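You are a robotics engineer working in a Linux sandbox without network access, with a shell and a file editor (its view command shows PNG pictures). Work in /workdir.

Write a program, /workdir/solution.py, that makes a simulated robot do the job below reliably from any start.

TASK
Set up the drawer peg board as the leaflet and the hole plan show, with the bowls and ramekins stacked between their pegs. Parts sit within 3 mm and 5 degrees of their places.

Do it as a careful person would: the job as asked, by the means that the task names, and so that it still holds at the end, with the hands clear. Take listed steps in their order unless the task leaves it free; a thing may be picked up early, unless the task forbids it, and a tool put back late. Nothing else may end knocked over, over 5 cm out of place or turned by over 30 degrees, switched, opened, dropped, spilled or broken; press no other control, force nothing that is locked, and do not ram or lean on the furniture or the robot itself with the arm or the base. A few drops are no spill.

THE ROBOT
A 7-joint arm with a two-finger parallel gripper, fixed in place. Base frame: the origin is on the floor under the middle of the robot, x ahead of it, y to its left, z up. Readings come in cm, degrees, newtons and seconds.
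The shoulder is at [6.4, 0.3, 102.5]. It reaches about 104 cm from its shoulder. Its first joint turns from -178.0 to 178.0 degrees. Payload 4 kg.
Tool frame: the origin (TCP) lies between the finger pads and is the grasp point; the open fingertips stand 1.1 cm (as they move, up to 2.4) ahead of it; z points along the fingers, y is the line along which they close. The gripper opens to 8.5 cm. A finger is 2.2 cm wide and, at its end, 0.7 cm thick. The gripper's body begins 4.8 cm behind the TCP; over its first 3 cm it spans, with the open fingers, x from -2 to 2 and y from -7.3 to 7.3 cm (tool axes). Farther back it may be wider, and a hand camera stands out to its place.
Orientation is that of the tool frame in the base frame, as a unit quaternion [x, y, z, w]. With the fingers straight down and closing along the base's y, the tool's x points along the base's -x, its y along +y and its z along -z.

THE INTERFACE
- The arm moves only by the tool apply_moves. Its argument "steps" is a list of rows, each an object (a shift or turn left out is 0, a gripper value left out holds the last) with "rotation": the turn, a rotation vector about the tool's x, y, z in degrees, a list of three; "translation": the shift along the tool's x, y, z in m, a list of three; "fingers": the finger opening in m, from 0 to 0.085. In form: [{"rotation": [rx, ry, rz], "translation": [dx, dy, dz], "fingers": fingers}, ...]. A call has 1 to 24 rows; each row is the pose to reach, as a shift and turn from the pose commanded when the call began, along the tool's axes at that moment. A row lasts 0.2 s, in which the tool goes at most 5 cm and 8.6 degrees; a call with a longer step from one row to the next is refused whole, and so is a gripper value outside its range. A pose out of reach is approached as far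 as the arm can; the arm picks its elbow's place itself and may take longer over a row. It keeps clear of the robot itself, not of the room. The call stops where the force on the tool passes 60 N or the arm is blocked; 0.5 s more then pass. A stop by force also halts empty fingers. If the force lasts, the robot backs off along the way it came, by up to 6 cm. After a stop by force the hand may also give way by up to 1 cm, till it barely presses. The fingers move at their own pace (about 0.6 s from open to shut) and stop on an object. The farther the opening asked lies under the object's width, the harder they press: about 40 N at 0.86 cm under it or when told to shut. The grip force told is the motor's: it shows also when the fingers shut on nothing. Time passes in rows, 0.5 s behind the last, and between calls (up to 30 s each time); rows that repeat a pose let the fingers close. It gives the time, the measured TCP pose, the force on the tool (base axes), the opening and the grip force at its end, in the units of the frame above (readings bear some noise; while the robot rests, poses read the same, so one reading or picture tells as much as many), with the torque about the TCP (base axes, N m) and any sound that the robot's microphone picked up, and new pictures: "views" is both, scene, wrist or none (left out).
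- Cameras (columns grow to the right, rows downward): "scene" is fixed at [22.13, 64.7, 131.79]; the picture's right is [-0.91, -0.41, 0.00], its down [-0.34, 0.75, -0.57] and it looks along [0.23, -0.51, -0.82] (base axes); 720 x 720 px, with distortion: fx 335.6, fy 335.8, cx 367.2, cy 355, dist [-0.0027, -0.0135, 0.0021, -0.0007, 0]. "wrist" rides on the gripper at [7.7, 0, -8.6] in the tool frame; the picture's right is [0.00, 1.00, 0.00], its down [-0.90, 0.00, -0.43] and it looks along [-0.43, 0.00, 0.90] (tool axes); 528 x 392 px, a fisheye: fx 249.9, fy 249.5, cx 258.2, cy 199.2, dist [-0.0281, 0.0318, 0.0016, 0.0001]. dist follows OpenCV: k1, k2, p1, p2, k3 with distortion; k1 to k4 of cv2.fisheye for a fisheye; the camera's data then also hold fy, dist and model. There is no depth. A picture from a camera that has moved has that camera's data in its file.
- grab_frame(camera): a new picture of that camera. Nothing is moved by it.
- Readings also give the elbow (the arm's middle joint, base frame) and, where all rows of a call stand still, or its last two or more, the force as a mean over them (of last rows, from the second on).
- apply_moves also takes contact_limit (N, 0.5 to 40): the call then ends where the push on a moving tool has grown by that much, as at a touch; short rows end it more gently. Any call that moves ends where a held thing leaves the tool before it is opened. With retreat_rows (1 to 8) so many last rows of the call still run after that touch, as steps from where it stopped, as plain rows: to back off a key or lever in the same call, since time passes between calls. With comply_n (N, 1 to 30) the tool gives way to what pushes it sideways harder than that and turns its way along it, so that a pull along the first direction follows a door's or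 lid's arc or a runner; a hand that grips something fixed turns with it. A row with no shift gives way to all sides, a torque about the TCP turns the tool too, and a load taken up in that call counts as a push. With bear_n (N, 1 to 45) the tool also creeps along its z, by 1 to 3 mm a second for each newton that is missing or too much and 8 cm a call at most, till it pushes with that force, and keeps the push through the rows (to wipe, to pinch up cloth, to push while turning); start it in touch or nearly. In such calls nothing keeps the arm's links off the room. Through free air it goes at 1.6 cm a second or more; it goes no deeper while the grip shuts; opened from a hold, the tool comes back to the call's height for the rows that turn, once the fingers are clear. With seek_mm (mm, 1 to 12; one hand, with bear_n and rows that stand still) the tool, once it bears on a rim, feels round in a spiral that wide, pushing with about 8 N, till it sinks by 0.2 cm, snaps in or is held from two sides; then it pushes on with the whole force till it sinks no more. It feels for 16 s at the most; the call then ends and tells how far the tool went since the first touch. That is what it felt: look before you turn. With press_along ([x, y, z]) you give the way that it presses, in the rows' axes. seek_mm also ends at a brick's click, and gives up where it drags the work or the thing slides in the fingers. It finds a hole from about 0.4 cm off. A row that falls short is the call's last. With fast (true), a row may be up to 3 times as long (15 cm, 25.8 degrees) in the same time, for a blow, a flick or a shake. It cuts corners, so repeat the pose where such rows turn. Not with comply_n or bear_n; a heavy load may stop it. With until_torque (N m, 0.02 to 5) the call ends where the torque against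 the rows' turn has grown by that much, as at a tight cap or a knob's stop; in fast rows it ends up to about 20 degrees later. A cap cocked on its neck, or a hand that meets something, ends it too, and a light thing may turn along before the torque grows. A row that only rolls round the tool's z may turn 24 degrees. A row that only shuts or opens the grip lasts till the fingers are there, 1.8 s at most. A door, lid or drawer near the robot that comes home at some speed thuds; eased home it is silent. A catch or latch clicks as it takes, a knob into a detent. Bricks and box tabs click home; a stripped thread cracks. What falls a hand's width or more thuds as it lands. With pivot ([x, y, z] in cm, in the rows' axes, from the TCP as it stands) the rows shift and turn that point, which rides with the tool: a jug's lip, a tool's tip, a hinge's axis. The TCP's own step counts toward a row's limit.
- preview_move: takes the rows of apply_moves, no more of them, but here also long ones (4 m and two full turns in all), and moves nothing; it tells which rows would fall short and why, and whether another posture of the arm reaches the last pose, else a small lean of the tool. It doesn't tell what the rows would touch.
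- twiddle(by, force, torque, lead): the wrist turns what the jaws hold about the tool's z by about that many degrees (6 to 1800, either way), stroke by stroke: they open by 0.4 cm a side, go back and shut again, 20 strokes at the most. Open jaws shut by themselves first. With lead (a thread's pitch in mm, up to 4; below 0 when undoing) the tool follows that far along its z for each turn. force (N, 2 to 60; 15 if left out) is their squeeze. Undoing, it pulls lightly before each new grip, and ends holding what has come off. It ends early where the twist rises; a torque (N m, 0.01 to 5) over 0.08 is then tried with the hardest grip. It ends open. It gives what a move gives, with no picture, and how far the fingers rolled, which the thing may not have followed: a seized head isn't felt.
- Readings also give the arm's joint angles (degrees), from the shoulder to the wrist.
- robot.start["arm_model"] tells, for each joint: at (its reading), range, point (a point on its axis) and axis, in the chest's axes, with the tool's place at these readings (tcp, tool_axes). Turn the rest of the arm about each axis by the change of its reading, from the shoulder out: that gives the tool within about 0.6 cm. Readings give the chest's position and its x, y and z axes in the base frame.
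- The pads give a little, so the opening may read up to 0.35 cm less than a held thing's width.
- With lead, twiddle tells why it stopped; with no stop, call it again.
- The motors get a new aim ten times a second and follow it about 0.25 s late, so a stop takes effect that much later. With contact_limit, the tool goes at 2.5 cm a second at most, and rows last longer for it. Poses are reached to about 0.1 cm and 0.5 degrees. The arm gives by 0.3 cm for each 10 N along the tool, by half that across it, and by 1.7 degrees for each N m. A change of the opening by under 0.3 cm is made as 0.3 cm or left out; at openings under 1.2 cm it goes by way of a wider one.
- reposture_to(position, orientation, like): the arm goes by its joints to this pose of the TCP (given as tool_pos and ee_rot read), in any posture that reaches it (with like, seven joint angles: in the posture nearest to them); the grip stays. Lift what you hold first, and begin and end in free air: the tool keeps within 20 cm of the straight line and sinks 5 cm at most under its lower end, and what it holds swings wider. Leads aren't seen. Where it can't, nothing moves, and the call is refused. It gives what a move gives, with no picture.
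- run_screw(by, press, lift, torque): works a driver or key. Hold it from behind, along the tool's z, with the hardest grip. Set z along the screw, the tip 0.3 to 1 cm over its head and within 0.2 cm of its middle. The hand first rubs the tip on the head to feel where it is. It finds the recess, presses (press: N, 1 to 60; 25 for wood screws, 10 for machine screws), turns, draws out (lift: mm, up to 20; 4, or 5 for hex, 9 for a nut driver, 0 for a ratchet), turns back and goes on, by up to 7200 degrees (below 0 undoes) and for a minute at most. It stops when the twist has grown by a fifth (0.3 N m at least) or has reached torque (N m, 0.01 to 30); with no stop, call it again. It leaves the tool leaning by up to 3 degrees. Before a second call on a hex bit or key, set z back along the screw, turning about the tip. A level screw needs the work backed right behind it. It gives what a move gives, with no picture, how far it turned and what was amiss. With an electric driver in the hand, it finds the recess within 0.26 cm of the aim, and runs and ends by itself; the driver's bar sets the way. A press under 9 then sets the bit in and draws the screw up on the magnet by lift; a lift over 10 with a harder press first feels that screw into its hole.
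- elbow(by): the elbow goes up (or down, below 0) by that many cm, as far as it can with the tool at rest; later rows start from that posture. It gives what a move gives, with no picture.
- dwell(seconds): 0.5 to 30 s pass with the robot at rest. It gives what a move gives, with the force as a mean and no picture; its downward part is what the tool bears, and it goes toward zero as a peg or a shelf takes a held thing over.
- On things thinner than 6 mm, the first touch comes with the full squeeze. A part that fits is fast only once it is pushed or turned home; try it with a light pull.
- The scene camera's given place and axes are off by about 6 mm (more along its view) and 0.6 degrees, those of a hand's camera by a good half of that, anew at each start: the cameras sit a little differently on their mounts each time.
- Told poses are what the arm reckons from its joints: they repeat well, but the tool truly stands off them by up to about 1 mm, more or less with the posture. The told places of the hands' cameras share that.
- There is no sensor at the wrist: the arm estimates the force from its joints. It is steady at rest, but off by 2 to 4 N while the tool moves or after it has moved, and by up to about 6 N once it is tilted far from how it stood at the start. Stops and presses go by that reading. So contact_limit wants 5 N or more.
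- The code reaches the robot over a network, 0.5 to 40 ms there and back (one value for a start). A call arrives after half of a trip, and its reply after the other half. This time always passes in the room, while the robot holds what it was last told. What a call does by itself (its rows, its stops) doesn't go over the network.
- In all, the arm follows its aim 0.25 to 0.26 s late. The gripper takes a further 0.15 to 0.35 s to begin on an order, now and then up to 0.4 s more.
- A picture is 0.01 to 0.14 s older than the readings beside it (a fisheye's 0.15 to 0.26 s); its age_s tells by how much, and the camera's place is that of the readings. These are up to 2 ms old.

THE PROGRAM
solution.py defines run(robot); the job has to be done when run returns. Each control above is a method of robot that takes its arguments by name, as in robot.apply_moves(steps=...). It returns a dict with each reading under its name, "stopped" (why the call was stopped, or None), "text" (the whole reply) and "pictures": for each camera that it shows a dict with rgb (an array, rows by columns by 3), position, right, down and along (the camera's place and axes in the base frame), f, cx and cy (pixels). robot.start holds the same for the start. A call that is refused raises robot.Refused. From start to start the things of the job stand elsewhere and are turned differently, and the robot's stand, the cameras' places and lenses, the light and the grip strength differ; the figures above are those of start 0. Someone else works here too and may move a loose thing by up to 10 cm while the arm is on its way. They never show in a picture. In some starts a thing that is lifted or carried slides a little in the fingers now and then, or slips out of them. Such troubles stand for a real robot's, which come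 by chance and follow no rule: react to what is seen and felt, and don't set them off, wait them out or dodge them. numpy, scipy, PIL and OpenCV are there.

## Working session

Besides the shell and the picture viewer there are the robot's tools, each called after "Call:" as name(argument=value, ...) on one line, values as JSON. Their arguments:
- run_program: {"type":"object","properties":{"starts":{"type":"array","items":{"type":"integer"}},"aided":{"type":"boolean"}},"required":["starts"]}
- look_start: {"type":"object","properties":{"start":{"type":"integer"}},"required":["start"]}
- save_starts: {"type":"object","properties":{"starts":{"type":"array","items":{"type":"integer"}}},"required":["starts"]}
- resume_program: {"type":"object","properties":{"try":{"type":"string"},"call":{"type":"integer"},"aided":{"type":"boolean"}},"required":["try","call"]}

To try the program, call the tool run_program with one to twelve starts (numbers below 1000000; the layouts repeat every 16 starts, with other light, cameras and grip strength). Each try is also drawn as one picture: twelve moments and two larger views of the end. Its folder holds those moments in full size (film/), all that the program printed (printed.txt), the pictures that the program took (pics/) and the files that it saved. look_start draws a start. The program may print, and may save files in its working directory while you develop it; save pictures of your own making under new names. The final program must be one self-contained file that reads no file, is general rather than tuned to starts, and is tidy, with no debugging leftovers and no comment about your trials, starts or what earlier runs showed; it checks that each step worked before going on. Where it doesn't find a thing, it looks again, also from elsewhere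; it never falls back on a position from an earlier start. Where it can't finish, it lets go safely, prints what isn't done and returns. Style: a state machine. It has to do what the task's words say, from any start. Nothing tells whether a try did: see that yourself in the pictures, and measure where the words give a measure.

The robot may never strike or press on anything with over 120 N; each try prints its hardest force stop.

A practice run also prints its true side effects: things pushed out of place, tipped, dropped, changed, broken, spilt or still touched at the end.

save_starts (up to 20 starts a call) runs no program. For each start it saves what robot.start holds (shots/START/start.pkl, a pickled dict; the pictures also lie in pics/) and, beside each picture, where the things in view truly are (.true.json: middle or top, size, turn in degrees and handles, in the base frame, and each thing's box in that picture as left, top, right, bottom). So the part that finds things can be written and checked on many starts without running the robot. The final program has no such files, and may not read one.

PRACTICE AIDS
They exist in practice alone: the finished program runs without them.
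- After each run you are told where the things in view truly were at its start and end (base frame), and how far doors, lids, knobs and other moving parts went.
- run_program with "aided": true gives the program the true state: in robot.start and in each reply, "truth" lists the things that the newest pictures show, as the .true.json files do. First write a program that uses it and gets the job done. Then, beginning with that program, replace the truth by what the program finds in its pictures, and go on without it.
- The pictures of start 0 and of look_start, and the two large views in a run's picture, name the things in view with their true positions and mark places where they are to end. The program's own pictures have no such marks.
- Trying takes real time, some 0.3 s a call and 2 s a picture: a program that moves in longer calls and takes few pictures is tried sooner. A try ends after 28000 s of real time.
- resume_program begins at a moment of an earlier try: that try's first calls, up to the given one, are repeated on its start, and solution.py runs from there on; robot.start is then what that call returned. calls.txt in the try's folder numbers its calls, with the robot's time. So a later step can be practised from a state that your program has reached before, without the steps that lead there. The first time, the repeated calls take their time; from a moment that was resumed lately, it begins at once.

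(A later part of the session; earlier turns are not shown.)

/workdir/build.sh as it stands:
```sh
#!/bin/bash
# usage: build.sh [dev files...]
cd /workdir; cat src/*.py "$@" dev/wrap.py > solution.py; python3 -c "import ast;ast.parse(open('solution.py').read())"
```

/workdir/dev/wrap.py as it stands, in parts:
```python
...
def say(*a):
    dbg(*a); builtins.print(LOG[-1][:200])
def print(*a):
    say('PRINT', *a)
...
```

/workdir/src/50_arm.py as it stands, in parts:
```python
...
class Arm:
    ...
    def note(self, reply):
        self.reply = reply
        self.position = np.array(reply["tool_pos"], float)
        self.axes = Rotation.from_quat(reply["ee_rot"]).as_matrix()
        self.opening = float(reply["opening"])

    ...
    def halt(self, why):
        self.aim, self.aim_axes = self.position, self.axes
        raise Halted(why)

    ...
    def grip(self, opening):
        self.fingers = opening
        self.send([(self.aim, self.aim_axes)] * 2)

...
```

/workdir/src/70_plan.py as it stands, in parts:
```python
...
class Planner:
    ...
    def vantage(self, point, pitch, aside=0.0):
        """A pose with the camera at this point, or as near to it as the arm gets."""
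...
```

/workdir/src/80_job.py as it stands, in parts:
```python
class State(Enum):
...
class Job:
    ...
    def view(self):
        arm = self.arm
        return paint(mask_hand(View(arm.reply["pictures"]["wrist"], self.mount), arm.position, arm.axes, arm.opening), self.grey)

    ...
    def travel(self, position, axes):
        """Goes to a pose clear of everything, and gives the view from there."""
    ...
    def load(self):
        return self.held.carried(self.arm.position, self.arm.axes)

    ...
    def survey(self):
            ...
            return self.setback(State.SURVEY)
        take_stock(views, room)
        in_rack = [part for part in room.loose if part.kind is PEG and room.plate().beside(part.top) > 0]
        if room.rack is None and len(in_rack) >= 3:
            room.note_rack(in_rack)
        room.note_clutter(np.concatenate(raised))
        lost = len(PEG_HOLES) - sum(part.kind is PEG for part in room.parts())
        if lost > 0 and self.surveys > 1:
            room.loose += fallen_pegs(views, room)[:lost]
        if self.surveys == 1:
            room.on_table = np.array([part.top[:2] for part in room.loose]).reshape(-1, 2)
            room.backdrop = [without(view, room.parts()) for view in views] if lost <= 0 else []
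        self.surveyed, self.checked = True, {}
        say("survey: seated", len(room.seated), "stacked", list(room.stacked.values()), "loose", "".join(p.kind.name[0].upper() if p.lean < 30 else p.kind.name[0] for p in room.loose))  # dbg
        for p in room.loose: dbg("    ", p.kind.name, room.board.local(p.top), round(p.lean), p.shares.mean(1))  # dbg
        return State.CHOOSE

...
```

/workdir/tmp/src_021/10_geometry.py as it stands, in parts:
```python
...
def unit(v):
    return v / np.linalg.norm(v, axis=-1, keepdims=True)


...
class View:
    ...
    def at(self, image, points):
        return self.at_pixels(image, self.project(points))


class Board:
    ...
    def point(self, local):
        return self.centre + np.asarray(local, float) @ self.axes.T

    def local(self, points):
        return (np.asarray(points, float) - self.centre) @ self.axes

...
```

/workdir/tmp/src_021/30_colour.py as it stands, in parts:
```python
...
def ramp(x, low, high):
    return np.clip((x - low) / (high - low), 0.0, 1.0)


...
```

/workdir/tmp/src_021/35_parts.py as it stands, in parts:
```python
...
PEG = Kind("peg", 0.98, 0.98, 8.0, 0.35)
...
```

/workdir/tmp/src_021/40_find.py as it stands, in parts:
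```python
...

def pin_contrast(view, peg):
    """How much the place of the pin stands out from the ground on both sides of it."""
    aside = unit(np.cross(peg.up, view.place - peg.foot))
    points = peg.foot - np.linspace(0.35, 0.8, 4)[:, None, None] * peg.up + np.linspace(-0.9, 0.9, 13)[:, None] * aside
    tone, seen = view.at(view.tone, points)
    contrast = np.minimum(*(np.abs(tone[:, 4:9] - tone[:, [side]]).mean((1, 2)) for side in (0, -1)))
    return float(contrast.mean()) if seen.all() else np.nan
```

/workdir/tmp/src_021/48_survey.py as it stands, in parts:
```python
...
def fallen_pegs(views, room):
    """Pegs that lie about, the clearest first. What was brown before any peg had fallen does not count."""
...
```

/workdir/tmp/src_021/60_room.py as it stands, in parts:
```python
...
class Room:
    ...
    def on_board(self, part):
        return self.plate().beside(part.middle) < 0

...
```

```bash
cd /workdir && python3 - <<'E'
def between(p,a,b,new):
    s=open(p).read(); i=s.index(a); k=s.index(b,i) if b else len(s); open(p,'w').write(s[:i]+new+s[k:])
between('src/40_find.py','def pin_contrast',None,'''def pin_contrast(view, peg):
    """How much the place of the steel pin stands out from the ground on both sides of it. A dark hole does not count."""
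    aside = unit(np.cross(peg.up, view.place - peg.foot))
    points = peg.foot - np.linspace(0.35, 0.8, 4)[:, None, None] * peg.up + np.linspace(-0.9, 0.9, 13)[:, None] * aside
    tone, seen = view.at(view.tone, points)
    contrast = np.minimum(*(np.abs(tone[:, 4:9] - tone[:, [side]]).mean((1, 2)) for side in (0, -1)))
    bright = ramp(tone[:, 4:9, 2].max(1) - tone[:, [0, -1], 2].min(1), -0.3, 0.0)
    return float((contrast * bright).mean()) if seen.all() else np.nan
''')
E
cat > dev/drop.py <<'E'

MOST_SETBACKS = 200
DROP = {PEG: 0.55}
class Arm(Arm):
    slip = None
    def send(self, poses, **options):
        if self.slip is None or len(poses) < 8:
            return super().send(poses, **options)
        k, self.slip = int(self.slip * (len(poses) - 3)), None
        rows = self.rows(poses[:k + 3])
        for row in rows[k:]: row['fingers'] = min(0.085, self.opening / 100 + 0.02)
        self.note(self.robot.apply_moves(steps=rows)); self.aim, self.aim_axes = self.position, self.axes
        self.grip(0.0)
        self.halt('DROPPED')
class Job(Job):
    def carry(self):
        if not hasattr(self, 'rng'):
            self.rng = np.random.default_rng(int(self.robot.start['pictures']['scene']['rgb'].sum()) + SEED); self.drops = Counter()
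        self.arm.slip = None
        if self.rng.random() < DROP.get(self.held.kind, 0) and not self.drops[self.slot] and not self.room.on_board(self.part) and self.part.lean < 10:
            self.drops[self.slot] += 1; self.arm.slip = self.rng.uniform(0.1, 1.0)
        try: return super().carry()
        finally: self.arm.slip = None
    def survey(self):
        n = len(self.robot.log); state = super().survey(); seen = {}
        for _, d in self.robot.log[n:]:
            for t in d.get('truth', []):
                if t.get('tilt', 0) > 8 and 'board' not in t['name'] and any(w in t['name'] for w in ('peg', 'bowl', 'ramekin')):
                    seen[tuple(np.round(t['centre']))] = t
        for t in seen.values(): say('   TRUE', t['name'].split()[-1], np.round(self.room.board.local(t['centre']), 1), 'tilt', t['tilt'])
        return state
    def choose(self):
        if PEG in DROP and len(self.room.seated) == 12: return State.PARK
        return super().choose()
    def setback(self, state):
        self.setbacks += 1
        if state is State.SURVEY or self.robot.tag == 'EXAMINE': say('   setback', self.robot.tag, len(self.robot.log) - 1)
        return state if self.setbacks <= MOST_SETBACKS else State.GIVE_UP
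SEED = 0
E
./build.sh dev/drop.py; python3 - <<'E'
import pickle
L=pickle.load(open('/workdir/runs/018_start5/log.pkl','rb'))
for t,d in L[154:180]:
    for x in d.get('truth',[]):
        if x.get('tilt',0)>8: print(x)
    if d.get('truth'): print(len(d['truth']))
E
```

```text
{'name': 'drawer peg', 'centre': [46.7, 35.8, 76.5], 'size': [2.0, 2.0, 9.0], 'yaw': 109.0, 'tilt': 90, 'foot_top_z': [75.4, 77.6]}
16
{'name': 'drawer peg', 'centre': [46.7, 35.8, 76.5], 'size': [2.0, 2.0, 9.0], 'yaw': 109.0, 'tilt': 90, 'foot_top_z': [75.4, 77.6]}
16
{'name': 'drawer peg', 'centre': [46.7, 35.8, 76.5], 'size': [2.0, 2.0, 9.0], 'yaw': 109.0, 'tilt': 90, 'foot_top_z': [75.4, 77.6]}
16
{'name': 'drawer peg', 'centre': [46.7, 35.8, 76.5], 'size': [2.0, 2.0, 9.0], 'yaw': 109.0, 'tilt': 90, 'foot_top_z': [75.4, 77.6]}
16
{'name': 'drawer peg', 'centre': [46.7, 35.8, 76.5], 'size': [2.0, 2.0, 9.0], 'yaw': 109.0, 'tilt': 90, 'foot_top_z': [75.4, 77.6]}
16
{'name': 'drawer peg', 'centre': [46.7, 35.8, 76.5], 'size': [2.0, 2.0, 9.0], 'yaw': 109.0, 'tilt': 90, 'foot_top_z': [75.4, 77.6]}
16
{'name': 'drawer peg', 'centre': [46.7, 35.8, 76.5], 'size': [2.0, 2.0, 9.0], 'yaw': 109.0, 'tilt': 90, 'foot_top_z': [75.4, 77.6]}
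16
{'name': 'drawer peg', 'centre': [46.7, 35.8, 76.5], 'size': [2.0, 2.0, 9.0], 'yaw': 109.0, 'tilt': 90, 'foot_top_z': [75.4, 77.6]}
16
{'name': 'drawer peg', 'centre': [46.7, 35.8, 76.5], 'size': [2.0, 2.0, 9.0], 'yaw': 109.0, 'tilt': 90, 'foot_top_z': [75.4, 77.6]}
16
{'name': 'drawer peg', 'centre': [46.7, 35.8, 76.5], 'size': [2.0, 2.0, 9.0], 'yaw': 109.0, 'tilt': 90, 'foot_top_z': [75.4, 77.6]}
16
{'name': 'drawer peg', 'centre': [46.7, 35.8, 76.5], 'size': [2.0, 2.0, 9.0], 'yaw': 109.0, 'tilt': 90, 'foot_top_z': [75.4, 77.6]}
16
{'name': 'drawer peg', 'centre': [46.7, 35.8, 76.5], 'size': [2.0, 2.0, 9.0], 'yaw': 109.0, 'tilt': 90, 'foot_top_z': [75.4, 77.6]}
16
{'name': 'drawer peg', 'centre': [46.7, 35.8, 76.5], 'size': [2.0, 2.0, 9.0], 'yaw': 109.0, 'tilt': 90, 'foot_top_z': [75.4, 77.6]}
16
{'name': 'drawer peg', 'centre': [46.7, 35.8, 76.5], 'size': [2.0, 2.0, 9.0], 'yaw': 109.0, 'tilt': 90, 'foot_top_z': [75.4, 77.6]}
16
{'name': 'drawer peg', 'centre': [46.7, 35.8, 76.5], 'size': [2.0, 2.0, 9.0], 'yaw': 109.0, 'tilt': 90, 'foot_top_z': [75.4, 77.6]}
16
{'name': 'drawer peg', 'centre': [46.7, 35.8, 76.5], 'size': [2.0, 2.0, 9.0], 'yaw': 109.0, 'tilt': 90, 'foot_top_z': [75.4, 77.6]}
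16
{'name': 'drawer peg', 'centre': [46.7, 35.8, 76.5], 'size': [2.0, 2.0, 9.0], 'yaw': 109.0, 'tilt': 90, 'foot_top_z': [75.4, 77.6]}
16
{'name': 'drawer peg', 'centre': [46.7, 35.8, 76.5], 'size': [2.0, 2.0, 9.0], 'yaw': 109.0, 'tilt': 90, 'foot_top_z': [75.4, 77.6]}
16
{'name': 'drawer peg', 'centre': [46.7, 35.8, 76.5], 'size': [2.0, 2.0, 9.0], 'yaw': 109.0, 'tilt': 90, 'foot_top_z': [75.4, 77.6]}
16
{'name': 'drawer peg', 'centre': [46.7, 35.8, 76.5], 'size': [2.0, 2.0, 9.0], 'yaw': 109.0, 'tilt': 90, 'foot_top_z': [75.4, 77.6]}
16
{'name': 'drawer peg', 'centre': [46.7, 35.8, 76.5], 'size': [2.0, 2.0, 9.0], 'yaw': 109.0, 'tilt': 90, 'foot_top_z': [75.4, 77.6]}
16
{'name': 'drawer peg', 'centre': [46.7, 35.8, 76.5], 'size': [2.0, 2.0, 9.0], 'yaw': 109.0, 'tilt': 90, 'foot_top_z': [75.4, 77.6]}
16
{'name': 'drawer peg', 'centre': [46.7, 35.8, 76.5], 'size': [2.0, 2.0, 9.0], 'yaw': 109.0, 'tilt': 90, 'foot_top_z': [75.4, 77.6]}
16
{'name': 'drawer peg', 'centre': [46.7, 35.8, 76.5], 'size': [2.0, 2.0, 9.0], 'yaw': 109.0, 'tilt': 90, 'foot_top_z': [75.4, 77.6]}
16
{'name': 'drawer peg', 'centre': [46.7, 35.8, 76.5], 'size': [2.0, 2.0, 9.0], 'yaw': 109.0, 'tilt': 90, 'foot_top_z': [75.4, 77.6]}
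16
{'name': 'drawer peg', 'centre': [46.7, 35.8, 76.5], 'size': [2.0, 2.0, 9.0], 'yaw': 109.0, 'tilt': 90, 'foot_top_z': [75.4, 77.6]}
16
```

```bash
cd /workdir && cat > tmp/ed.py <<'E'
def sub(p,old,new):
    p='/workdir/src/'+p; s=open(p).read(); assert s.count(old)==1,(p,old,s.count(old)); open(p,'w').write(s.replace(old,new))
def between(p,a,b,new):
    p='/workdir/src/'+p; s=open(p).read(); i=s.index(a); k=s.index(b,i) if b else len(s); open(p,'w').write(s[:i]+new+s[k:])
E
python3 - <<'E'
exec(open('/workdir/tmp/ed.py').read())
sub('80_job.py','''            room.loose += fallen_pegs(views, room)[:lost]
''','''            views += [self.travel(*self.planner.vantage(room.board.point(np.add([u, v, 27], jitter)), 15)) for u, v in SEARCH_STOPS]
            room.loose += fallen_pegs(views, room)[:lost]
''')
sub('80_job.py','PECKS = ','SEARCH_STOPS = [(16, -9), (10, 1), (4, -10), (-4, 0), (-10, -10), (-17, -2)]\nPECKS = ')
E
./build.sh dev/drop.py
```

```text
(no output)
```

Call:
run_program(starts=[0,3,5,7,11,14], aided=true)

```text
start 0: the program ran to its end; ended at 2532 s after 1260 calls; force stops 0; side effects: none; picture: runs/029_start0/film.png
truly, at the start (base frame, cm): drawer peg board middle [51.8, 38.1, 74.7], turned -58.0 degrees; drawer peg middle [17.5, 41.8, 78.9], turned -46.0 degrees; drawer peg middle [20.4, 38.8, 78.9], turned -46.0 degrees; drawer peg middle [23.3, 35.8, 78.9], turned -46.0 degrees; drawer peg middle [26.2, 32.8, 78.9], turned -46.0 degrees; drawer peg middle [29.1, 29.8, 78.9], turned -46.0 degrees; drawer peg middle [32.1, 26.7, 78.9], turned -46.0 degrees; drawer peg middle [35.0, 23.7, 78.9], turned -46.0 degrees; drawer peg middle [37.9, 20.7, 78.9], turned -46.0 degrees; drawer peg middle [40.8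, 17.7, 78.9], turned -46.0 degrees; drawer peg middle [43.7, 14.7, 78.9], turned -46.0 degrees; drawer peg middle [46.7, 11.6, 78.9], turned -46.0 degrees; drawer peg middle [49.6, 8.6, 78.9], turned -46.0 degrees; blue dessert bowl middle [25.5, 51.4, 76.6], turned -45.0 degrees; blue dessert bowl middle [35.2, 61.2, 76.6], turned -46.0 degrees; teal dip bowl middle [64.0, 12.4, 76.0], turned -45.0 degrees
truly, at the end (base frame, cm): drawer peg board middle [51.8, 38.1, 74.7], turned -58.0 degrees; drawer peg middle [57.0, 22.5, 79.0], turned 106.0 degrees; drawer peg middle [52.9, 29.3, 79.0], turned -157.0 degrees; drawer peg middle [36.4, 56.1, 75.0], turned -47.0 degrees; drawer peg middle [36.8, 47.6, 79.0], turned -164.0 degrees; drawer peg middle [43.6, 51.9, 79.0], turned -111.0 degrees; drawer peg middle [43.2, 37.4, 79.0], turned 19.0 degrees; drawer peg middle [49.9, 41.6, 79.0], turned 21.0 degrees; drawer peg middle [52.1, 38.2, 79.0], turned 87.0 degrees; drawer peg middle [56.2, 31.4, 79.0], turned -6.0 degrees; drawer peg middle [58.9, 42.4, 79.0], turned -151.0 degrees; drawer peg middle [63.0, 35.6, 79.0], turned -131.0 degrees; drawer peg middle [51.6, 23.8, 79.0], turned 16.0 degrees; blue dessert bowl middle [25.5, 51.4, 76.6], turned -45.0 degrees; blue dessert bowl middle [35.2, 61.2, 76.6], turned -46.0 degrees; teal dip bowl middle [64.0, 12.4, 76.0], turned -45.0 degrees
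ED
survey: seated 8 stacked [0, 0, 0] loose PPBBTTTRRRpp
   TRUE peg [-23.4  -3.8  -0.4] tilt 90
   TRUE peg [11.8 -7.1  1.1] tilt 90
   examined [11.64 -6.56  1.1 ] 90 -45 0.61 ['truth-mine [-0.22  0.08 -0.05] tilt 90']
   relay to [ -7.5  -17.5   -0.52]
   examined [11.16 -6.9   1.27] 90 -56 0.29 []
   setback EXAMINE 738
   examined [ -7.54 -17.    -0.4 ] 90 191 1.0 ['truth-mine [ 0.09 -0.07 -0.05] tilt 90']
   halted: DROPPED
survey: seated 9 stacked [0, 0, 0] loose PBBTTTRRRp
   TRUE peg [ -5.9 -15.9  -0.5] tilt 90
   TRUE peg [-23.4  -3.8  -0.5] tilt 90
   examined [ -5.64 -15.67  -0.46] 90 224 1.0 ['truth-mine [ 0.11 -0.01  0.  ] tilt 90']
   relay to [-12.5  -17.5   -0.52]
   examined [-12.6  -17.3   -0.44] 89 197 1.0 ['truth-mine [ 0.15 -0.06 -0.02] tilt 90']
   halted: DROPPED
survey: seated 11 stacked [0, 0, 0] loose BBTTTRRR
   TRUE peg [-23.4  -3.8  -0.5] tilt 90
   setback CHOOSE 898
survey: seated 11 stacked [0, 0, 0] loose PBBTTTRRR
   TRUE peg [-23.4  -3.8  -0.4] tilt 90
   moved peg [-0.92  1.    0.  ]
   moved peg None
   setback APPROACH 924
survey: seated 11 stacked [0, 0, 0] loose BBTTTRRR
   TRUE peg [-23.4  -3.8  -0.5] tilt 90
   setback CHOOSE 955
survey: seated 10 stacked [0, 0, 0] loose BBTTTRRR
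   TRUE peg [-23.4  -3.8  -0.5] tilt 90
   setback CHOOSE 986
survey: seated 10 stacked [0, 0, 0] loose BBTTTRRR
   TRUE peg [-23.4  -3.8  -0.5] tilt 90
   setback CHOOSE 1017
survey: seated 11 stacked [0, 0, 0] loose PBBTTTRRR
   TRUE peg [-23.4  -3.8  -0.4] tilt 90
   moved peg None
   setback APPROACH 1039
survey: seated 10 stacked [0, 0, 0] loose PPBBTTTRRR
   TRUE peg [-23.4  -3.8  -0.4] tilt 90
   moved peg [-0.18 -0.76  0.  ]
   setback CHECK_PEG 1078
survey: seated 10 stacked [0, 0, 0] loose BBTTTRRRp
   TRUE peg [16.1 -8.5  1. ] tilt 90
   TRUE peg [-23.4  -3.8  -0.5] tilt 90
   examined [16.04 -9.    1.05] 90 90 1.0 ['truth-mine [-0.01 -0.05 -0.03] tilt 90']
   setback CHOOSE 1133
survey: seated 11 stacked [0, 0, 0] loose BBTTTRRR
   TRUE peg [-23.4  -3.8  -0.5] tilt 90
   setback CHOOSE 1165
survey: seated 11 stacked [0, 0, 0] loose BBTTTRRR
   TRUE peg [-23.4  -3.8  -0.5] tilt 90
   setback CHOOSE 1196
survey: seated 11 stacked [0, 0, 0] loose BBTTTRRR
   TRUE peg [-23.4  -3.8  -0.5] tilt 90
   setback CHOOSE 1228
survey: seated 11 stacked [0, 0, 0] loose BBTTTRRR
   TRUE peg [-23.4  -3.8  -0.5] tilt 90
PRINT Not done: peg in C8, blue bowl 1, blue bowl 2, teal bowl 1, teal bowl 2, teal bowl 3, ramekin 1, ramekin 2, ramekin 3.

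start 3: the program did not end by itself; ended at 715 s after 369 calls; force stops 0; side effects: none; picture: runs/029_start3/film.png
truly, at the start (base frame, cm): drawer peg board middle [40.8, 48.5, 74.7], turned -52.0 degrees; drawer peg middle [9.6, 50.8, 78.9], turned -47.0 degrees; drawer peg middle [12.4, 47.7, 78.9], turned -47.0 degrees; drawer peg middle [15.3, 44.6, 78.9], turned -47.0 degrees; drawer peg middle [18.1, 41.5, 78.9], turned -47.0 degrees; drawer peg middle [21.0, 38.4, 78.9], turned -47.0 degrees; drawer peg middle [23.8, 35.3, 78.9], turned -47.0 degrees; drawer peg middle [26.7, 32.3, 78.9], turned -47.0 degrees; drawer peg middle [29.5, 29.2, 78.9], turned -47.0 degrees; drawer peg middle [32.4, 26.1, 78.9], turned -47.0 degrees; drawer peg middle [35.2, 23.0, 78.9], turned -47.0 degrees; drawer peg middle [38.1, 19.9, 78.9], turned -47.0 degrees; drawer peg middle [40.9, 16.8, 78.9], turned -47.0 degrees; blue dessert bowl middle [14.8, 62.2, 76.6], turned -45.0 degrees; blue dessert bowl middle [26.2, 77.3, 76.6], turned -35.0 degrees; teal dip bowl middle [52.2, 22.9, 76.0], turned -48.0 degrees
truly, at the end (base frame, cm): drawer peg board middle [40.8, 48.5, 74.7], turned -52.0 degrees; drawer peg middle [9.6, 50.8, 78.9], turned -47.0 degrees; drawer peg middle [31.0, 61.2, 79.0], turned -91.0 degrees; drawer peg middle [24.7, 56.3, 79.0], turned -88.0 degrees; drawer peg middle [47.2, 53.6, 79.0], turned -68.0 degrees; drawer peg middle [32.1, 46.8, 79.0], turned 119.0 degrees; drawer peg middle [38.8, 46.2, 76.5], turned -168.0 degrees; drawer peg middle [38.5, 51.7, 79.0], turned -99.0 degrees; drawer peg middle [41.0, 48.6, 79.0], turned -61.0 degrees; drawer peg middle [45.9, 42.4, 79.0], turned 20.0 degrees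; drawer peg middle [52.2, 47.3, 79.0], turned 27.0 degrees; drawer peg middle [35.4, 30.6, 75.0], turned -114.0 degrees; drawer peg middle [40.9, 16.8, 78.9], turned -47.0 degrees; blue dessert bowl middle [14.8, 62.2, 76.6], turned -45.0 degrees; blue dessert bowl middle [26.2, 77.3, 76.6], turned -35.0 degrees; teal dip bowl middle [52.2, 22.9, 76.0], turned -48.0 degrees
survey: seated 0 stacked [0, 0, 0] loose PPPPPPPPPPPPBBTTTRRR
   halted: DROPPED
survey: seated 2 stacked [0, 0, 0] loose PPPPPPPPBBTTTRRRp
   TRUE peg [-6.9 -4.9  1. ] tilt 90
   examined [-7.28 -4.58  1.07] 90 -48 1.0 ['truth-mine [ 0.08  0.05 -0.06] tilt 90']
   relay to [ 2.5  -0.    0.98]
   examined [2.47 0.37 1.02] 88 184 1.0 ['truth-mine [ 0.   -0.02 -0.  ] tilt 90']
   halted: DROPPED
survey: seated 3 stacked [0, 0, 0] loose PPPPPPPBBTTTRRRp
   TRUE peg [-3.2 -0.7  3.7] tilt 15
   TRUE peg [ 17.1 -15.8  -0.5] tilt 90
   examined [ 16.62 -15.97  -0.46] 90 21 0.86 ['truth-mine [ 0.01 -0.04 -0.07] tilt 90']
   relay to [ 7.5  -0.    0.98]
   examined [ 7.52 -0.06  0.98] 90 180 0.91 ['truth-mine [ 0.08  0.02 -0.02] tilt 90']
   halted: DROPPED

start 5: the program ran to its end; ended at 1014 s after 513 calls; force stops 0; side effects: none; picture: runs/029_start5/film.png
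truly, at the start (base frame, cm): drawer peg board middle [39.6, 38.5, 74.7], turned -48.0 degrees; drawer peg middle [9.0, 46.8, 78.9], turned -45.0 degrees; drawer peg middle [12.0, 43.8, 78.9], turned -45.0 degrees; drawer peg middle [14.9, 40.8, 78.9], turned -45.0 degrees; drawer peg middle [17.9, 37.9, 78.9], turned -45.0 degrees; drawer peg middle [20.9, 34.9, 78.9], turned -45.0 degrees; drawer peg middle [23.8, 31.9, 78.9], turned -45.0 degrees; drawer peg middle [26.8, 28.9, 78.9], turned -45.0 degrees; drawer peg middle [29.7, 25.9, 78.9], turned -45.0 degrees; drawer peg middle [32.7, 23.0, 78.9], turned -45.0 degrees; drawer peg middle [35.7, 20.0, 78.9], turned -45.0 degrees; drawer peg middle [38.6, 17.0, 78.9], turned -45.0 degrees; drawer peg middle [41.6, 14.0, 78.9], turned -45.0 degrees; blue dessert bowl middle [15.6, 55.3, 76.6], turned -46.0 degrees; blue dessert bowl middle [25.7, 65.2, 76.6], turned -50.0 degrees; teal dip bowl middle [52.7, 15.0, 76.0], turned -46.0 degrees
truly, at the end (base frame, cm): drawer peg board middle [39.6, 38.5, 74.7], turned -48.0 degrees; drawer peg middle [47.7, 29.7, 79.0], turned -150.0 degrees; drawer peg middle [47.4, 24.1, 79.0], turned -131.0 degrees; drawer peg middle [29.2, 50.7, 79.0], turned -82.0 degrees; drawer peg middle [23.2, 45.4, 79.0], turned -77.0 degrees; drawer peg middle [42.1, 30.0, 79.0], turned -21.0 degrees; drawer peg middle [31.2, 36.4, 79.0], turned -31.0 degrees; drawer peg middle [37.1, 41.7, 79.0], turned -113.0 degrees; drawer peg middle [39.8, 38.6, 79.0], turned 84.0 degrees; drawer peg middle [45.1, 32.7, 79.0], turned 15.0 degrees; drawer peg middle [45.8, 44.0, 79.0], turned 65.0 degrees; drawer peg middle [51.1, 38.0, 79.0], turned -53.0 degrees; drawer peg middle [41.7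, 24.4, 79.0], turned -26.0 degrees; blue dessert bowl middle [15.6, 55.3, 76.6], turned -46.0 degrees; blue dessert bowl middle [25.7, 65.2, 76.6], turned -50.0 degrees; teal dip bowl middle [52.7, 15.0, 76.0], turned -46.0 degrees
survey: seated 0 stacked [0, 0, 0] loose PPPPPPPPPPPPBBTTTRRR
   halted: DROPPED
survey: seated 2 stacked [0, 0, 0] loose PPPPPPPPPBBTTTRRRp
   TRUE peg [ -3.9 -15.6   0.9] tilt 90
   examined [ -3.86 -16.03   0.92] 90 96 0.86 ['truth-mine [-0.07 -0.03 -0.  ] tilt 90']
   relay to [ 2.5  -0.    0.98]
   examined [ 2.45 -0.02  1.03] 88 175 1.0 ['truth-mine [ 0.   -0.04  0.01] tilt 90']
   halted: DROPPED
survey: seated 6 stacked [0, 0, 0] loose PPPPPBBTTTRRRp
   TRUE peg [4.1 3.5 1. ] tilt 90
   examined [3.99 3.91 1.04] 90 -74 0.88 ['truth-mine [ 0.    0.04 -0.05] tilt 90']
   halted: DROPPED
survey: seated 7 stacked [0, 0, 0] loose PPPPBBTTTRRRp
   TRUE peg [ 2.8 18.5 -0.5] tilt 90
   examined [ 3.05 18.93 -0.48] 90 -122 0.82 ['truth-mine [ 0.01  0.03 -0.01] tilt 90']
   relay to [25.    5.   -0.52]
   examined [25.18  5.59 -0.44] 89 -8 0.82 ['truth-mine [-0.04  0.07 -0.05] tilt 90']
   halted: DROPPED
survey: seated 9 stacked [0, 0, 0] loose PPBBTTTRRRp
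   TRUE peg [ -0.5 -15.6   0.9] tilt 90
   examined [ -0.25 -16.     0.91] 92 114 0.85 ['truth-mine [-0.05 -0.04 -0.05] tilt 90']
   relay to [27.5   5.   -0.52]
   examined [27.38  4.94 -0.5 ] 90 -10 0.89 ['truth-mine [ 0.01 -0.03 -0.02] tilt 90']
PRINT Not done: blue bowl 1, blue bowl 2, teal bowl 1, teal bowl 2, teal bowl 3, ramekin 1, ramekin 2, ramekin 3.

start 7: the program did not end by itself; ended at 11663 s after 6032 calls; force stops 0; side effects: none; picture: runs/029_start7/film.png
truly, at the start (base frame, cm): drawer peg board middle [45.3, 52.5, 74.7], turned -46.0 degrees; drawer peg middle [8.5, 58.3, 78.9], turned -43.0 degrees; drawer peg middle [11.6, 55.4, 78.9], turned -43.0 degrees; drawer peg middle [14.7, 52.6, 78.9], turned -43.0 degrees; drawer peg middle [17.7, 49.7, 78.9], turned -43.0 degrees; drawer peg middle [20.8, 46.9, 78.9], turned -43.0 degrees; drawer peg middle [23.9, 44.0, 78.9], turned -43.0 degrees; drawer peg middle [27.0, 41.2, 78.9], turned -43.0 degrees; drawer peg middle [30.0, 38.3, 78.9], turned -43.0 degrees; drawer peg middle [33.1, 35.4, 78.9], turned -43.0 degrees; drawer peg middle [36.2, 32.6, 78.9], turned -43.0 degrees; drawer peg middle [39.3, 29.7, 78.9], turned -43.0 degrees; drawer peg middle [42.4, 26.9, 78.9], turned -43.0 degrees; blue dessert bowl middle [19.2, 66.0, 76.6], turned -47.0 degrees; blue dessert bowl middle [30.1, 76.2, 76.6], turned -51.0 degrees; teal dip bowl middle [50.3, 20.7, 76.0], turned -54.0 degrees
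truly, at the end (base frame, cm): drawer peg board middle [45.3, 52.5, 74.7], turned -46.0 degrees; drawer peg middle [53.8, 38.4, 79.0], turned -87.0 degrees; drawer peg middle [48.2, 44.1, 79.0], turned -74.0 degrees; drawer peg middle [48.1, 38.5, 79.0], turned -112.0 degrees; drawer peg middle [28.6, 58.7, 79.0], turned 62.0 degrees; drawer peg middle [34.4, 64.2, 79.0], turned -102.0 degrees; drawer peg middle [51.3, 58.3, 79.0], turned 65.0 degrees; drawer peg middle [37.0, 50.0, 79.0], turned 59.0 degrees; drawer peg middle [42.7, 55.6, 79.0], turned -102.0 degrees; drawer peg middle [58.7, 31.6, 75.0], turned -159.0 degrees; drawer peg middle [45.6, 52.7, 79.0], turned 13.0 degrees; drawer peg middle [51.1, 47.0, 79.0], turned 19.0 degrees; drawer peg middle [56.9, 52.5, 79.0], turned 23.0 degrees; blue dessert bowl middle [19.2, 66.0, 76.6], turned -47.0 degrees; blue dessert bowl middle [30.1, 76.2, 76.6], turned -51.0 degrees; teal dip bowl middle [50.3, 20.7, 76.0], turned -54.0 degrees
 halted: stopped in row 3: the arm was blocked; the commanded pose is now the measured one
survey: seated 11 stacked [0, 0, 0] loose BBTTTRRRp
   TRUE peg [24.4 -5.4 -0.5] tilt 90
   examined [24.82 -5.4  -0.48] 91 157 1.0 ['truth-mine [-0.1  -0.11  0.02] tilt 90']
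   halted: stopped in row 6: the arm was blocked; the commanded pose is now the measured one
   halted: stopped in row 3: the arm was blocked; the commanded pose is now the measured one
survey: seated 11 stacked [0, 0, 0] loose BBTTTRRRp
   TRUE peg [24.3 -5.3 -0.4] tilt 90
   examined [24.78 -5.36 -0.45] 90 157 0.98 ['truth-mine [-0.1  -0.13  0.02] tilt 90']
   halted: stopped in row 6: the arm was blocked; the commanded pose is now the measured one
   halted: stopped in row 4: the arm was blocked; the commanded pose is now the measured one
survey: seated 11 stacked [0, 0, 0] loose BBTTTRRRp
   TRUE peg [24.4 -5.4 -0.5] tilt 90
   examined [24.83 -5.41 -0.5 ] 90 157 0.98 ['truth-mine [-0.11 -0.12  0.02] tilt 90']
   halted: stopped in row 6: the arm was blocked; the commanded pose is now the measured one
survey: seated 11 stacked [0, 0, 0] loose BBTTTRRRp
   TRUE peg [24.3 -5.3 -0.4] tilt 90
   examined [24.8  -5.35 -0.45] 90 157 0.94 ['truth-mine [-0.11 -0.11  0.05] tilt 90']
   halted: stopped in row 6: the arm was blocked (forearm on something outside); the commanded pose is now the measured one
   halted: stopped in row 3: the arm was blocked; the commanded pose is now the measured one
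survey: seated 11 stacked [0, 0, 0] loose BBTTTRRRp
   TRUE peg [24.4 -5.4 -0.5] tilt 90
   examined [24.79 -5.4  -0.49] 91 157 1.0 ['truth-mine [-0.09 -0.12  0.  ] tilt 90']
   halted: stopped in row 6: the arm was blocked; the commanded pose is now the measured one
survey: seated 11 stacked [0, 0, 0] loose BBTTTRRRp
   TRUE peg [24.4 -5.3 -0.4] tilt 90
   examined [24.77 -5.37 -0.47] 90 157 0.97 ['truth-mine [-0.08 -0.15  0.02] tilt 90']
   halted: stopped in row 6: the arm was blocked; the commanded pose is now the measured one
survey: seated 11 stacked [0, 0, 0] loose BBTTTRRRp
   TRUE peg [24.4 -5.4 -0.5] tilt 90
   examined [24.83 -5.39 -0.51] 90 157 0.98 ['truth-mine [-0.1  -0.13  0.03] tilt 90']
   halted: stopped in row 6: the arm was blocked; the commanded pose is now the measured one
   halted: stopped in row 3: the arm was blocked; the commanded pose is now the measured one
PRINT Not done: peg in C8, blue bowl 1, blue bowl 2, teal bowl 1, teal bowl 2, teal bowl 3, ramekin 1, ramekin 2, ramekin 3.

start 11: the program ran to its end; ended at 2072 s after 1036 calls; force stops 0; side effects: none; picture: runs/029_start11/film.png
truly, at the start (base frame, cm): drawer peg board middle [46.6, 54.6, 74.7], turned -39.0 degrees; drawer peg middle [11.7, 59.7, 78.9], turned -42.0 degrees; drawer peg middle [14.8, 56.8, 78.9], turned -42.0 degrees; drawer peg middle [17.9, 54.0, 78.9], turned -42.0 degrees; drawer peg middle [21.0, 51.2, 78.9], turned -42.0 degrees; drawer peg middle [24.1, 48.3, 78.9], turned -42.0 degrees; drawer peg middle [27.2, 45.5, 78.9], turned -42.0 degrees; drawer peg middle [30.3, 42.7, 78.9], turned -42.0 degrees; drawer peg middle [33.4, 39.9, 78.9], turned -42.0 degrees; drawer peg middle [36.5, 37.0, 78.9], turned -42.0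 degrees; drawer peg middle [39.6, 34.2, 78.9], turned -42.0 degrees; drawer peg middle [42.7, 31.4, 78.9], turned -42.0 degrees; drawer peg middle [45.8, 28.6, 78.9], turned -42.0 degrees; blue dessert bowl middle [21.9, 69.3, 76.6], turned -45.0 degrees; blue dessert bowl middle [35.0, 84.5, 76.6], turned -63.0 degrees; teal dip bowl middle [55.5, 24.4, 76.0], turned -50.0 degrees
truly, at the end (base frame, cm): drawer peg board middle [46.6, 54.7, 74.7], turned -39.0 degrees; drawer peg middle [56.7, 41.8, 79.0], turned -91.0 degrees; drawer peg middle [62.3, 43.2, 75.0], turned 141.0 degrees; drawer peg middle [50.4, 46.7, 79.0], turned -108.0 degrees; drawer peg middle [29.3, 58.6, 79.0], turned 157.0 degrees; drawer peg middle [34.2, 64.8, 79.0], turned 116.0 degrees; drawer peg middle [51.7, 61.1, 79.0], turned -56.0 degrees; drawer peg middle [38.6, 51.1, 79.0], turned -97.0 degrees; drawer peg middle [43.6, 57.4, 79.0], turned -44.0 degrees; drawer peg middle [46.7, 54.9, 79.0], turned 36.0 degrees; drawer peg middle [58.0, 56.1, 79.0], turned 166.0 degrees; drawer peg middle [53.0, 49.9, 79.0], turned -32.0 degrees; drawer peg middle [51.1, 41.2, 79.0], turned -29.0 degrees; blue dessert bowl middle [21.9, 69.3, 76.6], turned -45.0 degrees; blue dessert bowl middle [35.0, 84.5, 76.6], turned -63.0 degrees; teal dip bowl middle [55.5, 24.4, 76.0], turned -50.0 degrees
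 0.07
   miss depth 0.12
   miss depth 0.15
   miss depth 0.19
   miss depth 0.18
   miss depth 0.2
   miss depth 0.21
   miss depth 0.24
   miss depth 0.22
   relay to [ 7.5  -0.    0.98]
   setback RELEASE 475
survey: seated 4 stacked [0, 0, 0] loose PPPPPPPBBTTTRRRp
   TRUE peg [7.2 0.2 1. ] tilt 90
   examined [ 7.49 -0.2   0.99] 90 124 0.98 ['truth-mine [ 0.   -0.04  0.04] tilt 90']
   halted: DROPPED
survey: seated 6 stacked [0, 0, 0] loose PPPPPPBBTTTRRR
   TRUE peg [ 6.6 -0.7  1.1] tilt 90
   miss depth -0.06
   halted: DROPPED
survey: seated 7 stacked [0, 0, 0] loose PPPPBBTTTRRRp
   TRUE peg [ 2.2 -1.4  1. ] tilt 90
   examined [ 2.15 -0.92  0.97] 90 -81 1.0 ['truth-mine [0.   0.01 0.04] tilt 90']
   relay to [ 35.   -10.    -0.52]
   examined [ 35.37 -10.    -0.41] 91 101 0.98 ['truth-mine [ 0.03 -0.05 -0.09] tilt 90']
   miss depth -0.02
   miss depth 0.02
   miss depth 0.05
   halted: DROPPED
survey: seated 10 stacked [0, 0, 0] loose PPBBTTTRR
   halted: DROPPED
survey: seated 10 stacked [0, 0, 0] loose PBBTTTRRRp
   TRUE peg [20.2  0.3 -0.4] tilt 90
   examined [19.57  0.09  0.02] 89 -90 0.48 ['truth-mine [ 0.97  0.2  -0.46] tilt 90']
   setback EXAMINE 799
   setback CHOOSE 816
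survey: seated 11 stacked [0, 0, 0] loose BBTTTRRRp
   TRUE peg [20.2  0.3 -0.4] tilt 90
   examined [20.08  0.9  -0.37] 91 -87 0.83 ['truth-mine [ 0.04 -0.09 -0.07] tilt 90']
   setback GRASP 859
survey: seated 11 stacked [0, 0, 0] loose BBTTTRRp
   TRUE peg [19.5  0.6 -0.5] tilt 90
   examined [19.46  1.05 -0.39] 91 -90 0.8 ['truth-mine [ 0.05 -0.03 -0.08] tilt 90']
   setback CHOOSE 894
survey: seated 11 stacked [0, 0, 0] loose BBTTTRRRp
   TRUE peg [19.5  0.6 -0.4] tilt 90
   examined [19.46  1.07 -0.34] 92 -90 0.85 ['truth-mine [ 0.04 -0.03 -0.1 ] tilt 90']
   setback CHOOSE 929
survey: seated 11 stacked [0, 0, 0] loose BBTTTRRRp
   TRUE peg [19.5  0.6 -0.5] tilt 90
   examined [19.45  1.06 -0.35] 91 -90 0.77 ['truth-mine [ 0.05 -0.03 -0.11] tilt 90']
   setback CHOOSE 965
survey: seated 11 stacked [0, 0, 0] loose BBTTTRRRp
   TRUE peg [19.5  0.6 -0.5] tilt 90
   examined [19.44  1.1  -0.4 ] 91 -90 0.79 ['truth-mine [ 0.03 -0.07 -0.06] tilt 90']
   setback CHOOSE 1000
survey: seated 11 stacked [0, 0, 0] loose BBTTTRRRp
   TRUE peg [19.5  0.6 -0.5] tilt 90
   examined [19.45  1.07 -0.4 ] 92 -90 0.8 ['truth-mine [ 0.05 -0.04 -0.06] tilt 90']
PRINT Not done: peg in C8, blue bowl 1, blue bowl 2, teal bowl 1, teal bowl 2, teal bowl 3, ramekin 1, ramekin 2, ramekin 3.

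start 14: the program ran to its end; ended at 4708 s after 2271 calls; force stops 0; side effects: none; picture: runs/029_start14/film.png
truly, at the start (base frame, cm): drawer peg board middle [41.4, 44.0, 74.7], turned -45.0 degrees; drawer peg middle [17.4, 41.9, 78.9], turned -43.0 degrees; drawer peg middle [20.5, 39.0, 78.9], turned -43.0 degrees; drawer peg middle [23.6, 36.2, 78.9], turned -43.0 degrees; drawer peg middle [26.7, 33.3, 78.9], turned -43.0 degrees; drawer peg middle [29.8, 30.4, 78.9], turned -43.0 degrees; drawer peg middle [32.8, 27.6, 78.9], turned -43.0 degrees; drawer peg middle [35.9, 24.7, 78.9], turned -43.0 degrees; drawer peg middle [39.0, 21.9, 78.9], turned -43.0 degrees; drawer peg middle [42.1, 19.0, 78.9], turned -43.0 degrees; drawer peg middle [45.2, 16.2, 78.9], turned -43.0 degrees; drawer peg middle [48.2, 13.3, 78.9], turned -43.0 degrees; drawer peg middle [51.3, 10.4, 78.9], turned -43.0 degrees; blue dessert bowl middle [17.6, 57.5, 76.6], turned -45.0 degrees; blue dessert bowl middle [28.9, 68.3, 76.6], turned -45.0 degrees; teal dip bowl middle [55.8, 21.3, 76.0], turned -44.0 degrees
truly, at the end (base frame, cm): drawer peg board middle [42.3, 45.4, 74.7], turned -40.0 degrees; drawer peg middle [25.0, 49.7, 79.0], turned -26.0 degrees; drawer peg middle [30.2, 55.8, 79.0], turned -78.0 degrees; drawer peg middle [39.4, 48.2, 79.0], turned -127.0 degrees; drawer peg middle [34.2, 42.0, 79.0], turned -85.0 degrees; drawer peg middle [42.4, 45.5, 79.0], turned -175.0 degrees; drawer peg middle [47.6, 51.6, 79.0], turned -25.0 degrees; drawer peg middle [48.6, 40.4, 79.0], turned 5.0 degrees; drawer peg middle [46.5, 31.7, 79.0], turned -168.0 degrees; drawer peg middle [53.7, 46.5, 79.0], turned -29.0 degrees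; drawer peg middle [46.0, 37.4, 79.0], turned 14.0 degrees; drawer peg middle [52.1, 32.2, 79.0], turned 123.0 degrees; drawer peg middle [60.3, 33.0, 75.8], turned -91.0 degrees; blue dessert bowl middle [17.6, 57.5, 76.6], turned -45.0 degrees; blue dessert bowl middle [28.9, 68.3, 76.6], turned -45.0 degrees; teal dip bowl middle [55.8, 21.3, 76.0], turned -44.0 degrees
tilt 90']
   setback GRASP 1730
survey: seated 8 stacked [0, 0, 0] loose PPPBBTTTRRRp
   TRUE peg [ 15.  -13.2  -0.5] tilt 90
   examined [ 14.45 -13.2   -0.46] 90 0 0.91 ['truth-mine [ 0.08 -0.01 -0.08] tilt 90']
   setback GRASP 1775
survey: seated 8 stacked [0, 0, 0] loose PPPBBTTTRRRp
   TRUE peg [ 15.  -13.2  -0.5] tilt 90
   examined [ 14.44 -13.22  -0.39] 90 0 0.91 ['truth-mine [ 0.06 -0.01 -0.14] tilt 90']
   setback GRASP 1821
survey: seated 8 stacked [0, 0, 0] loose PPPBBTTTRRRp
   TRUE peg [ 15.  -13.2  -0.5] tilt 90
   examined [ 14.46 -13.2   -0.41] 90 0 0.92 ['truth-mine [ 0.06 -0.03 -0.13] tilt 90']
   setback GRASP 1867
survey: seated 8 stacked [0, 0, 0] loose PPPBBTTTRRRp
   TRUE peg [ 15.  -13.2  -0.6] tilt 90
   examined [ 14.42 -13.22  -0.44] 90 0 0.89 ['truth-mine [ 0.08 -0.03 -0.12] tilt 90']
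   setback GRASP 1912
survey: seated 8 stacked [0, 0, 0] loose PPPBBTTTRRRp
   TRUE peg [ 15.  -13.2  -0.5] tilt 90
   examined [ 14.44 -13.23  -0.35] 92 0 0.85 ['truth-mine [ 0.08 -0.02 -0.2 ] tilt 90']
   miss depth 0.14
   halted: DROPPED
survey: seated 10 stacked [0, 0, 0] loose PBBTTTRRRp
   TRUE peg [12.1 -4.7  1. ] tilt 90
   examined [11.56 -4.93  1.11] 91 22 0.95 ['truth-mine [ 0.07  0.02 -0.16] tilt 90']
   relay to [-22.5  -17.5   -0.52]
   examined [-22.81 -17.2   -0.43] 90 42 1.0 ['truth-mine [-0.03  0.07 -0.1 ] tilt 90']
   halted: DROPPED
survey: seated 11 stacked [0, 0, 0] loose BBTTTRRRp
   TRUE peg [21.8  1.9  0.3] tilt 101
   examined [21.88  2.41 -0.63] 79 156 0.36 ['truth-mine [-0.15 -0.77  1.  ] tilt 101']
   setback EXAMINE 2132
   setback CHOOSE 2132
survey: seated 11 stacked [0, 0, 0] loose BBTTTRRR
   TRUE peg [21.8  1.9  0.3] tilt 101
   setback CHOOSE 2163
survey: seated 11 stacked [0, 0, 0] loose BBTTTRRRp
   TRUE peg [21.8  1.9  0.3] tilt 101
   examined [21.79  2.36 -0.5 ] 97 -25 0.38 ['truth-mine [-0.49  0.1   0.72] tilt 101']
   setback EXAMINE 2199
   setback CHOOSE 2199
survey: seated 11 stacked [0, 0, 0] loose BBTTTRRRp
   TRUE peg [21.8  1.9  0.3] tilt 101
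   examined [22.43  1.68  1.29] 85 154 0.35 ['truth-mine [-0.14  0.13 -0.97] tilt 101']
   setback EXAMINE 2234
   setback CHOOSE 2234
survey: seated 11 stacked [0, 0, 0] loose BBTTTRRRp
   TRUE peg [21.8  1.9  0.3] tilt 101
   examined [22.42  1.66  1.54] 98 -23 0.47 ['truth-mine [-0.55  1.03 -1.32] tilt 101']
   setback EXAMINE 2270
PRINT Not done: peg in C8, blue bowl 1, blue bowl 2, teal bowl 1, teal bowl 2, teal bowl 3, ramekin 1, ramekin 2, ramekin 3.
```

```bash
cd /workdir; ls -la runs/029_start3 runs/029_start7 | head -40; tail -5 runs/029_start3/calls.txt; tail -c 600 runs/029_start3/printed.txt; du -sh runs/029*; grep -n "blocked" runs/029_start7/log.txt | head -3 | cut -c1-260
```

```text
runs/029_start3:
total 1452
drwxr-xr-x  4 agent agent    4096 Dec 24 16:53 .
drwxr-xr-x 62 agent agent    4096 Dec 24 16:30 ..
-rw-r--r--  1 agent agent    8771 Jan  1  1970 calls.txt
drwxr-xr-x  2 agent agent    4096 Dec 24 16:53 film
-rw-r--r--  1 agent agent 1339211 Jan  1  1970 film.png
drwxr-xr-x  2 agent agent   12288 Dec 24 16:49 pics
-rw-r--r--  1 agent agent     759 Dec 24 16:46 printed.txt
-rw-r--r--  1 agent agent  104317 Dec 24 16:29 solution.py

runs/029_start7:
total 1552220
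drwxr-xr-x  4 agent agent       4096 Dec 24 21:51 .
drwxr-xr-x 62 agent agent       4096 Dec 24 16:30 ..
-rw-r--r--  1 agent agent     157612 Jan  1  1970 calls.txt
drwxr-xr-x  2 agent agent       4096 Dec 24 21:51 film
-rw-r--r--  1 agent agent    1225138 Jan  1  1970 film.png
-rw-r--r--  1 agent agent 1586276468 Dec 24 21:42 log.pkl
-rw-r--r--  1 agent agent    1427683 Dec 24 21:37 log.txt
drwxr-xr-x  2 agent agent     200704 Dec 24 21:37 pics
-rw-r--r--  1 agent agent      41291 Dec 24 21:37 printed.txt
-rw-r--r--  1 agent agent     104317 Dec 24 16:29 solution.py
365 711.0 s apply_moves
366 711.1 s preview_move
367 713.2 s apply_moves
368 713.4 s preview_move
369 715.5 s apply_moves
4.9  1. ] tilt 90
   examined [-7.28 -4.58  1.07] 90 -48 1.0 ['truth-mine [ 0.08  0.05 -0.06] tilt 90']
   relay to [ 2.5  -0.    0.98]
   examined [2.47 0.37 1.02] 88 184 1.0 ['truth-mine [ 0.   -0.02 -0.  ] tilt 90']
   halted: DROPPED
survey: seated 3 stacked [0, 0, 0] loose PPPPPPPBBTTTRRRp
   TRUE peg [-3.2 -0.7  3.7] tilt 15
   TRUE peg [ 17.1 -15.8  -0.5] tilt 90
   examined [ 16.62 -15.97  -0.46] 90 21 0.86 ['truth-mine [ 0.01 -0.04 -0.07] tilt 90']
   relay to [ 7.5  -0.    0.98]
   examined [ 7.52 -0.06  0.98] 90 180 0.91 ['truth-mine [ 0.08  0.02 -0.02] tilt 90']
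   halted: DROPPED
475M	runs/029_start0
381M	runs/029_start11
948M	runs/029_start14
47M	runs/029_start3
158M	runs/029_start5
2.3G	runs/029_start7
1096:  [523] apply_ n=10 t=1067.2 p=[59.74, 27.88, 87.13] F=[-0.7, -0.2, -3.1] op=3.4 q=[-8, 57, -31, 71, -20, 60, 101] PIC stopped in row 6: the arm was blocked; the commanded pose is now the measured one ['the forearm leant on something, up to 28 N', 'stops 
1097:   halted: stopped in row 6: the arm was blocked; the commanded pose is now the measured one
1184:  [568] apply_ n=10 t=1154.1 p=[59.31, 28.83, 87.57] F=[0.0, 0.4, -4.5] op=3.36 q=[0, 56, -16, 69, -34, 67, 113] PIC stopped in row 7: the arm was blocked; the commanded pose is now the measured one ['the forearm leant on something, up to 29 N', 'stops so
```

```bash
cd /workdir && ls -la --time-style=full-iso runs/029_start3/pics | tail -8; sed -n 330,369p runs/029_start3/calls.txt | awk '{printf "%s:%s:%s ", $1,$2,substr($4,1,4)}'; echo; ls runs/029_start3/film; for r in 029_start0 029_start14 029_start11 029_start5; do awk '{t=$2; if (t-p>12) printf "%s:%.0f ", $1, t-p; p=t}' runs/$r/calls.txt; echo; done; ls -la --time-style=full-iso runs/029_start5/pics | awk '{print $7}' | cut -c1-8 | sed -n '4p;$p'
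```

```text
-rw-r--r-- 1 agent agent    277 1970-01-01 00:00:00.000000000 +0000 411_wrist.json
-rw-r--r-- 1 agent agent 319247 1970-01-01 00:00:00.000000000 +0000 411_wrist.png
-rw-r--r-- 1 agent agent    276 1970-01-01 00:00:00.000000000 +0000 413_wrist.json
-rw-r--r-- 1 agent agent 329399 1970-01-01 00:00:00.000000000 +0000 413_wrist.png
-rw-r--r-- 1 agent agent    277 1970-01-01 00:00:00.000000000 +0000 415_wrist.json
-rw-r--r-- 1 agent agent 327374 1970-01-01 00:00:00.000000000 +0000 415_wrist.png
-rw-r--r-- 1 agent agent    275 1970-01-01 00:00:00.000000000 +0000 417_wrist.json
-rw-r--r-- 1 agent agent 335934 1970-01-01 00:00:00.000000000 +0000 417_wrist.png
330:635.8:appl 331:638.1:appl 332:639.5:appl 333:640.8:appl 334:642.3:appl 335:642.4:prev 336:644.5:appl 337:646.0:appl 338:647.3:appl 339:647.3:prev 340:650.0:appl 341:650.1:prev 342:653.0:appl 343:655.0:appl 344:655.2:prev 345:657.3:appl 346:659.3:appl 347:659.7:prev 348:662.6:appl 349:664.6:appl 350:665.0:prev 351:667.9:appl 352:669.8:appl 353:670.1:prev 354:672.2:appl 355:674.2:appl 356:674.5:prev 357:677.2:appl 358:701.8:prev 359:704.1:appl 360:704.2:prev 361:706.3:appl 362:706.3:prev 363:708.6:appl 364:708.7:prev 365:711.0:appl 366:711.1:prev 367:713.2:appl 368:713.4:prev 369:715.5:appl 
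00_0s.png
01_23s.png
02_62s.png
03_98s.png
04_124s.png
05_174s.png
06_223s.png
07_310s.png
08_387s.png
09_482s.png
10_663s.png
11_715s.png
32:14 240:15 324:16 370:17 427:13 608:14 887:19 918:19 1037:17 1060:18 1098:14 1217:13 1248:16 
31:12 306:18 367:21 378:16 420:16 462:15 551:16 595:15 767:19 783:12 810:18 869:20 996:15 1039:16 1055:13 1082:16 1167:14 1209:17 1225:14 1262:17 1307:14 1352:17 1368:14 1396:19 1412:12 1439:19 1456:13 1484:17 1528:15 1570:12 1586:12 2117:17 2152:19 2184:19 2219:19 2255:17 
31:13 61:13 253:16 357:16 366:17 563:15 631:17 836:16 879:18 914:17 1020:16 
31:13 235:15 307:16 368:14 416:16 
00:00:00
00:00:00
```

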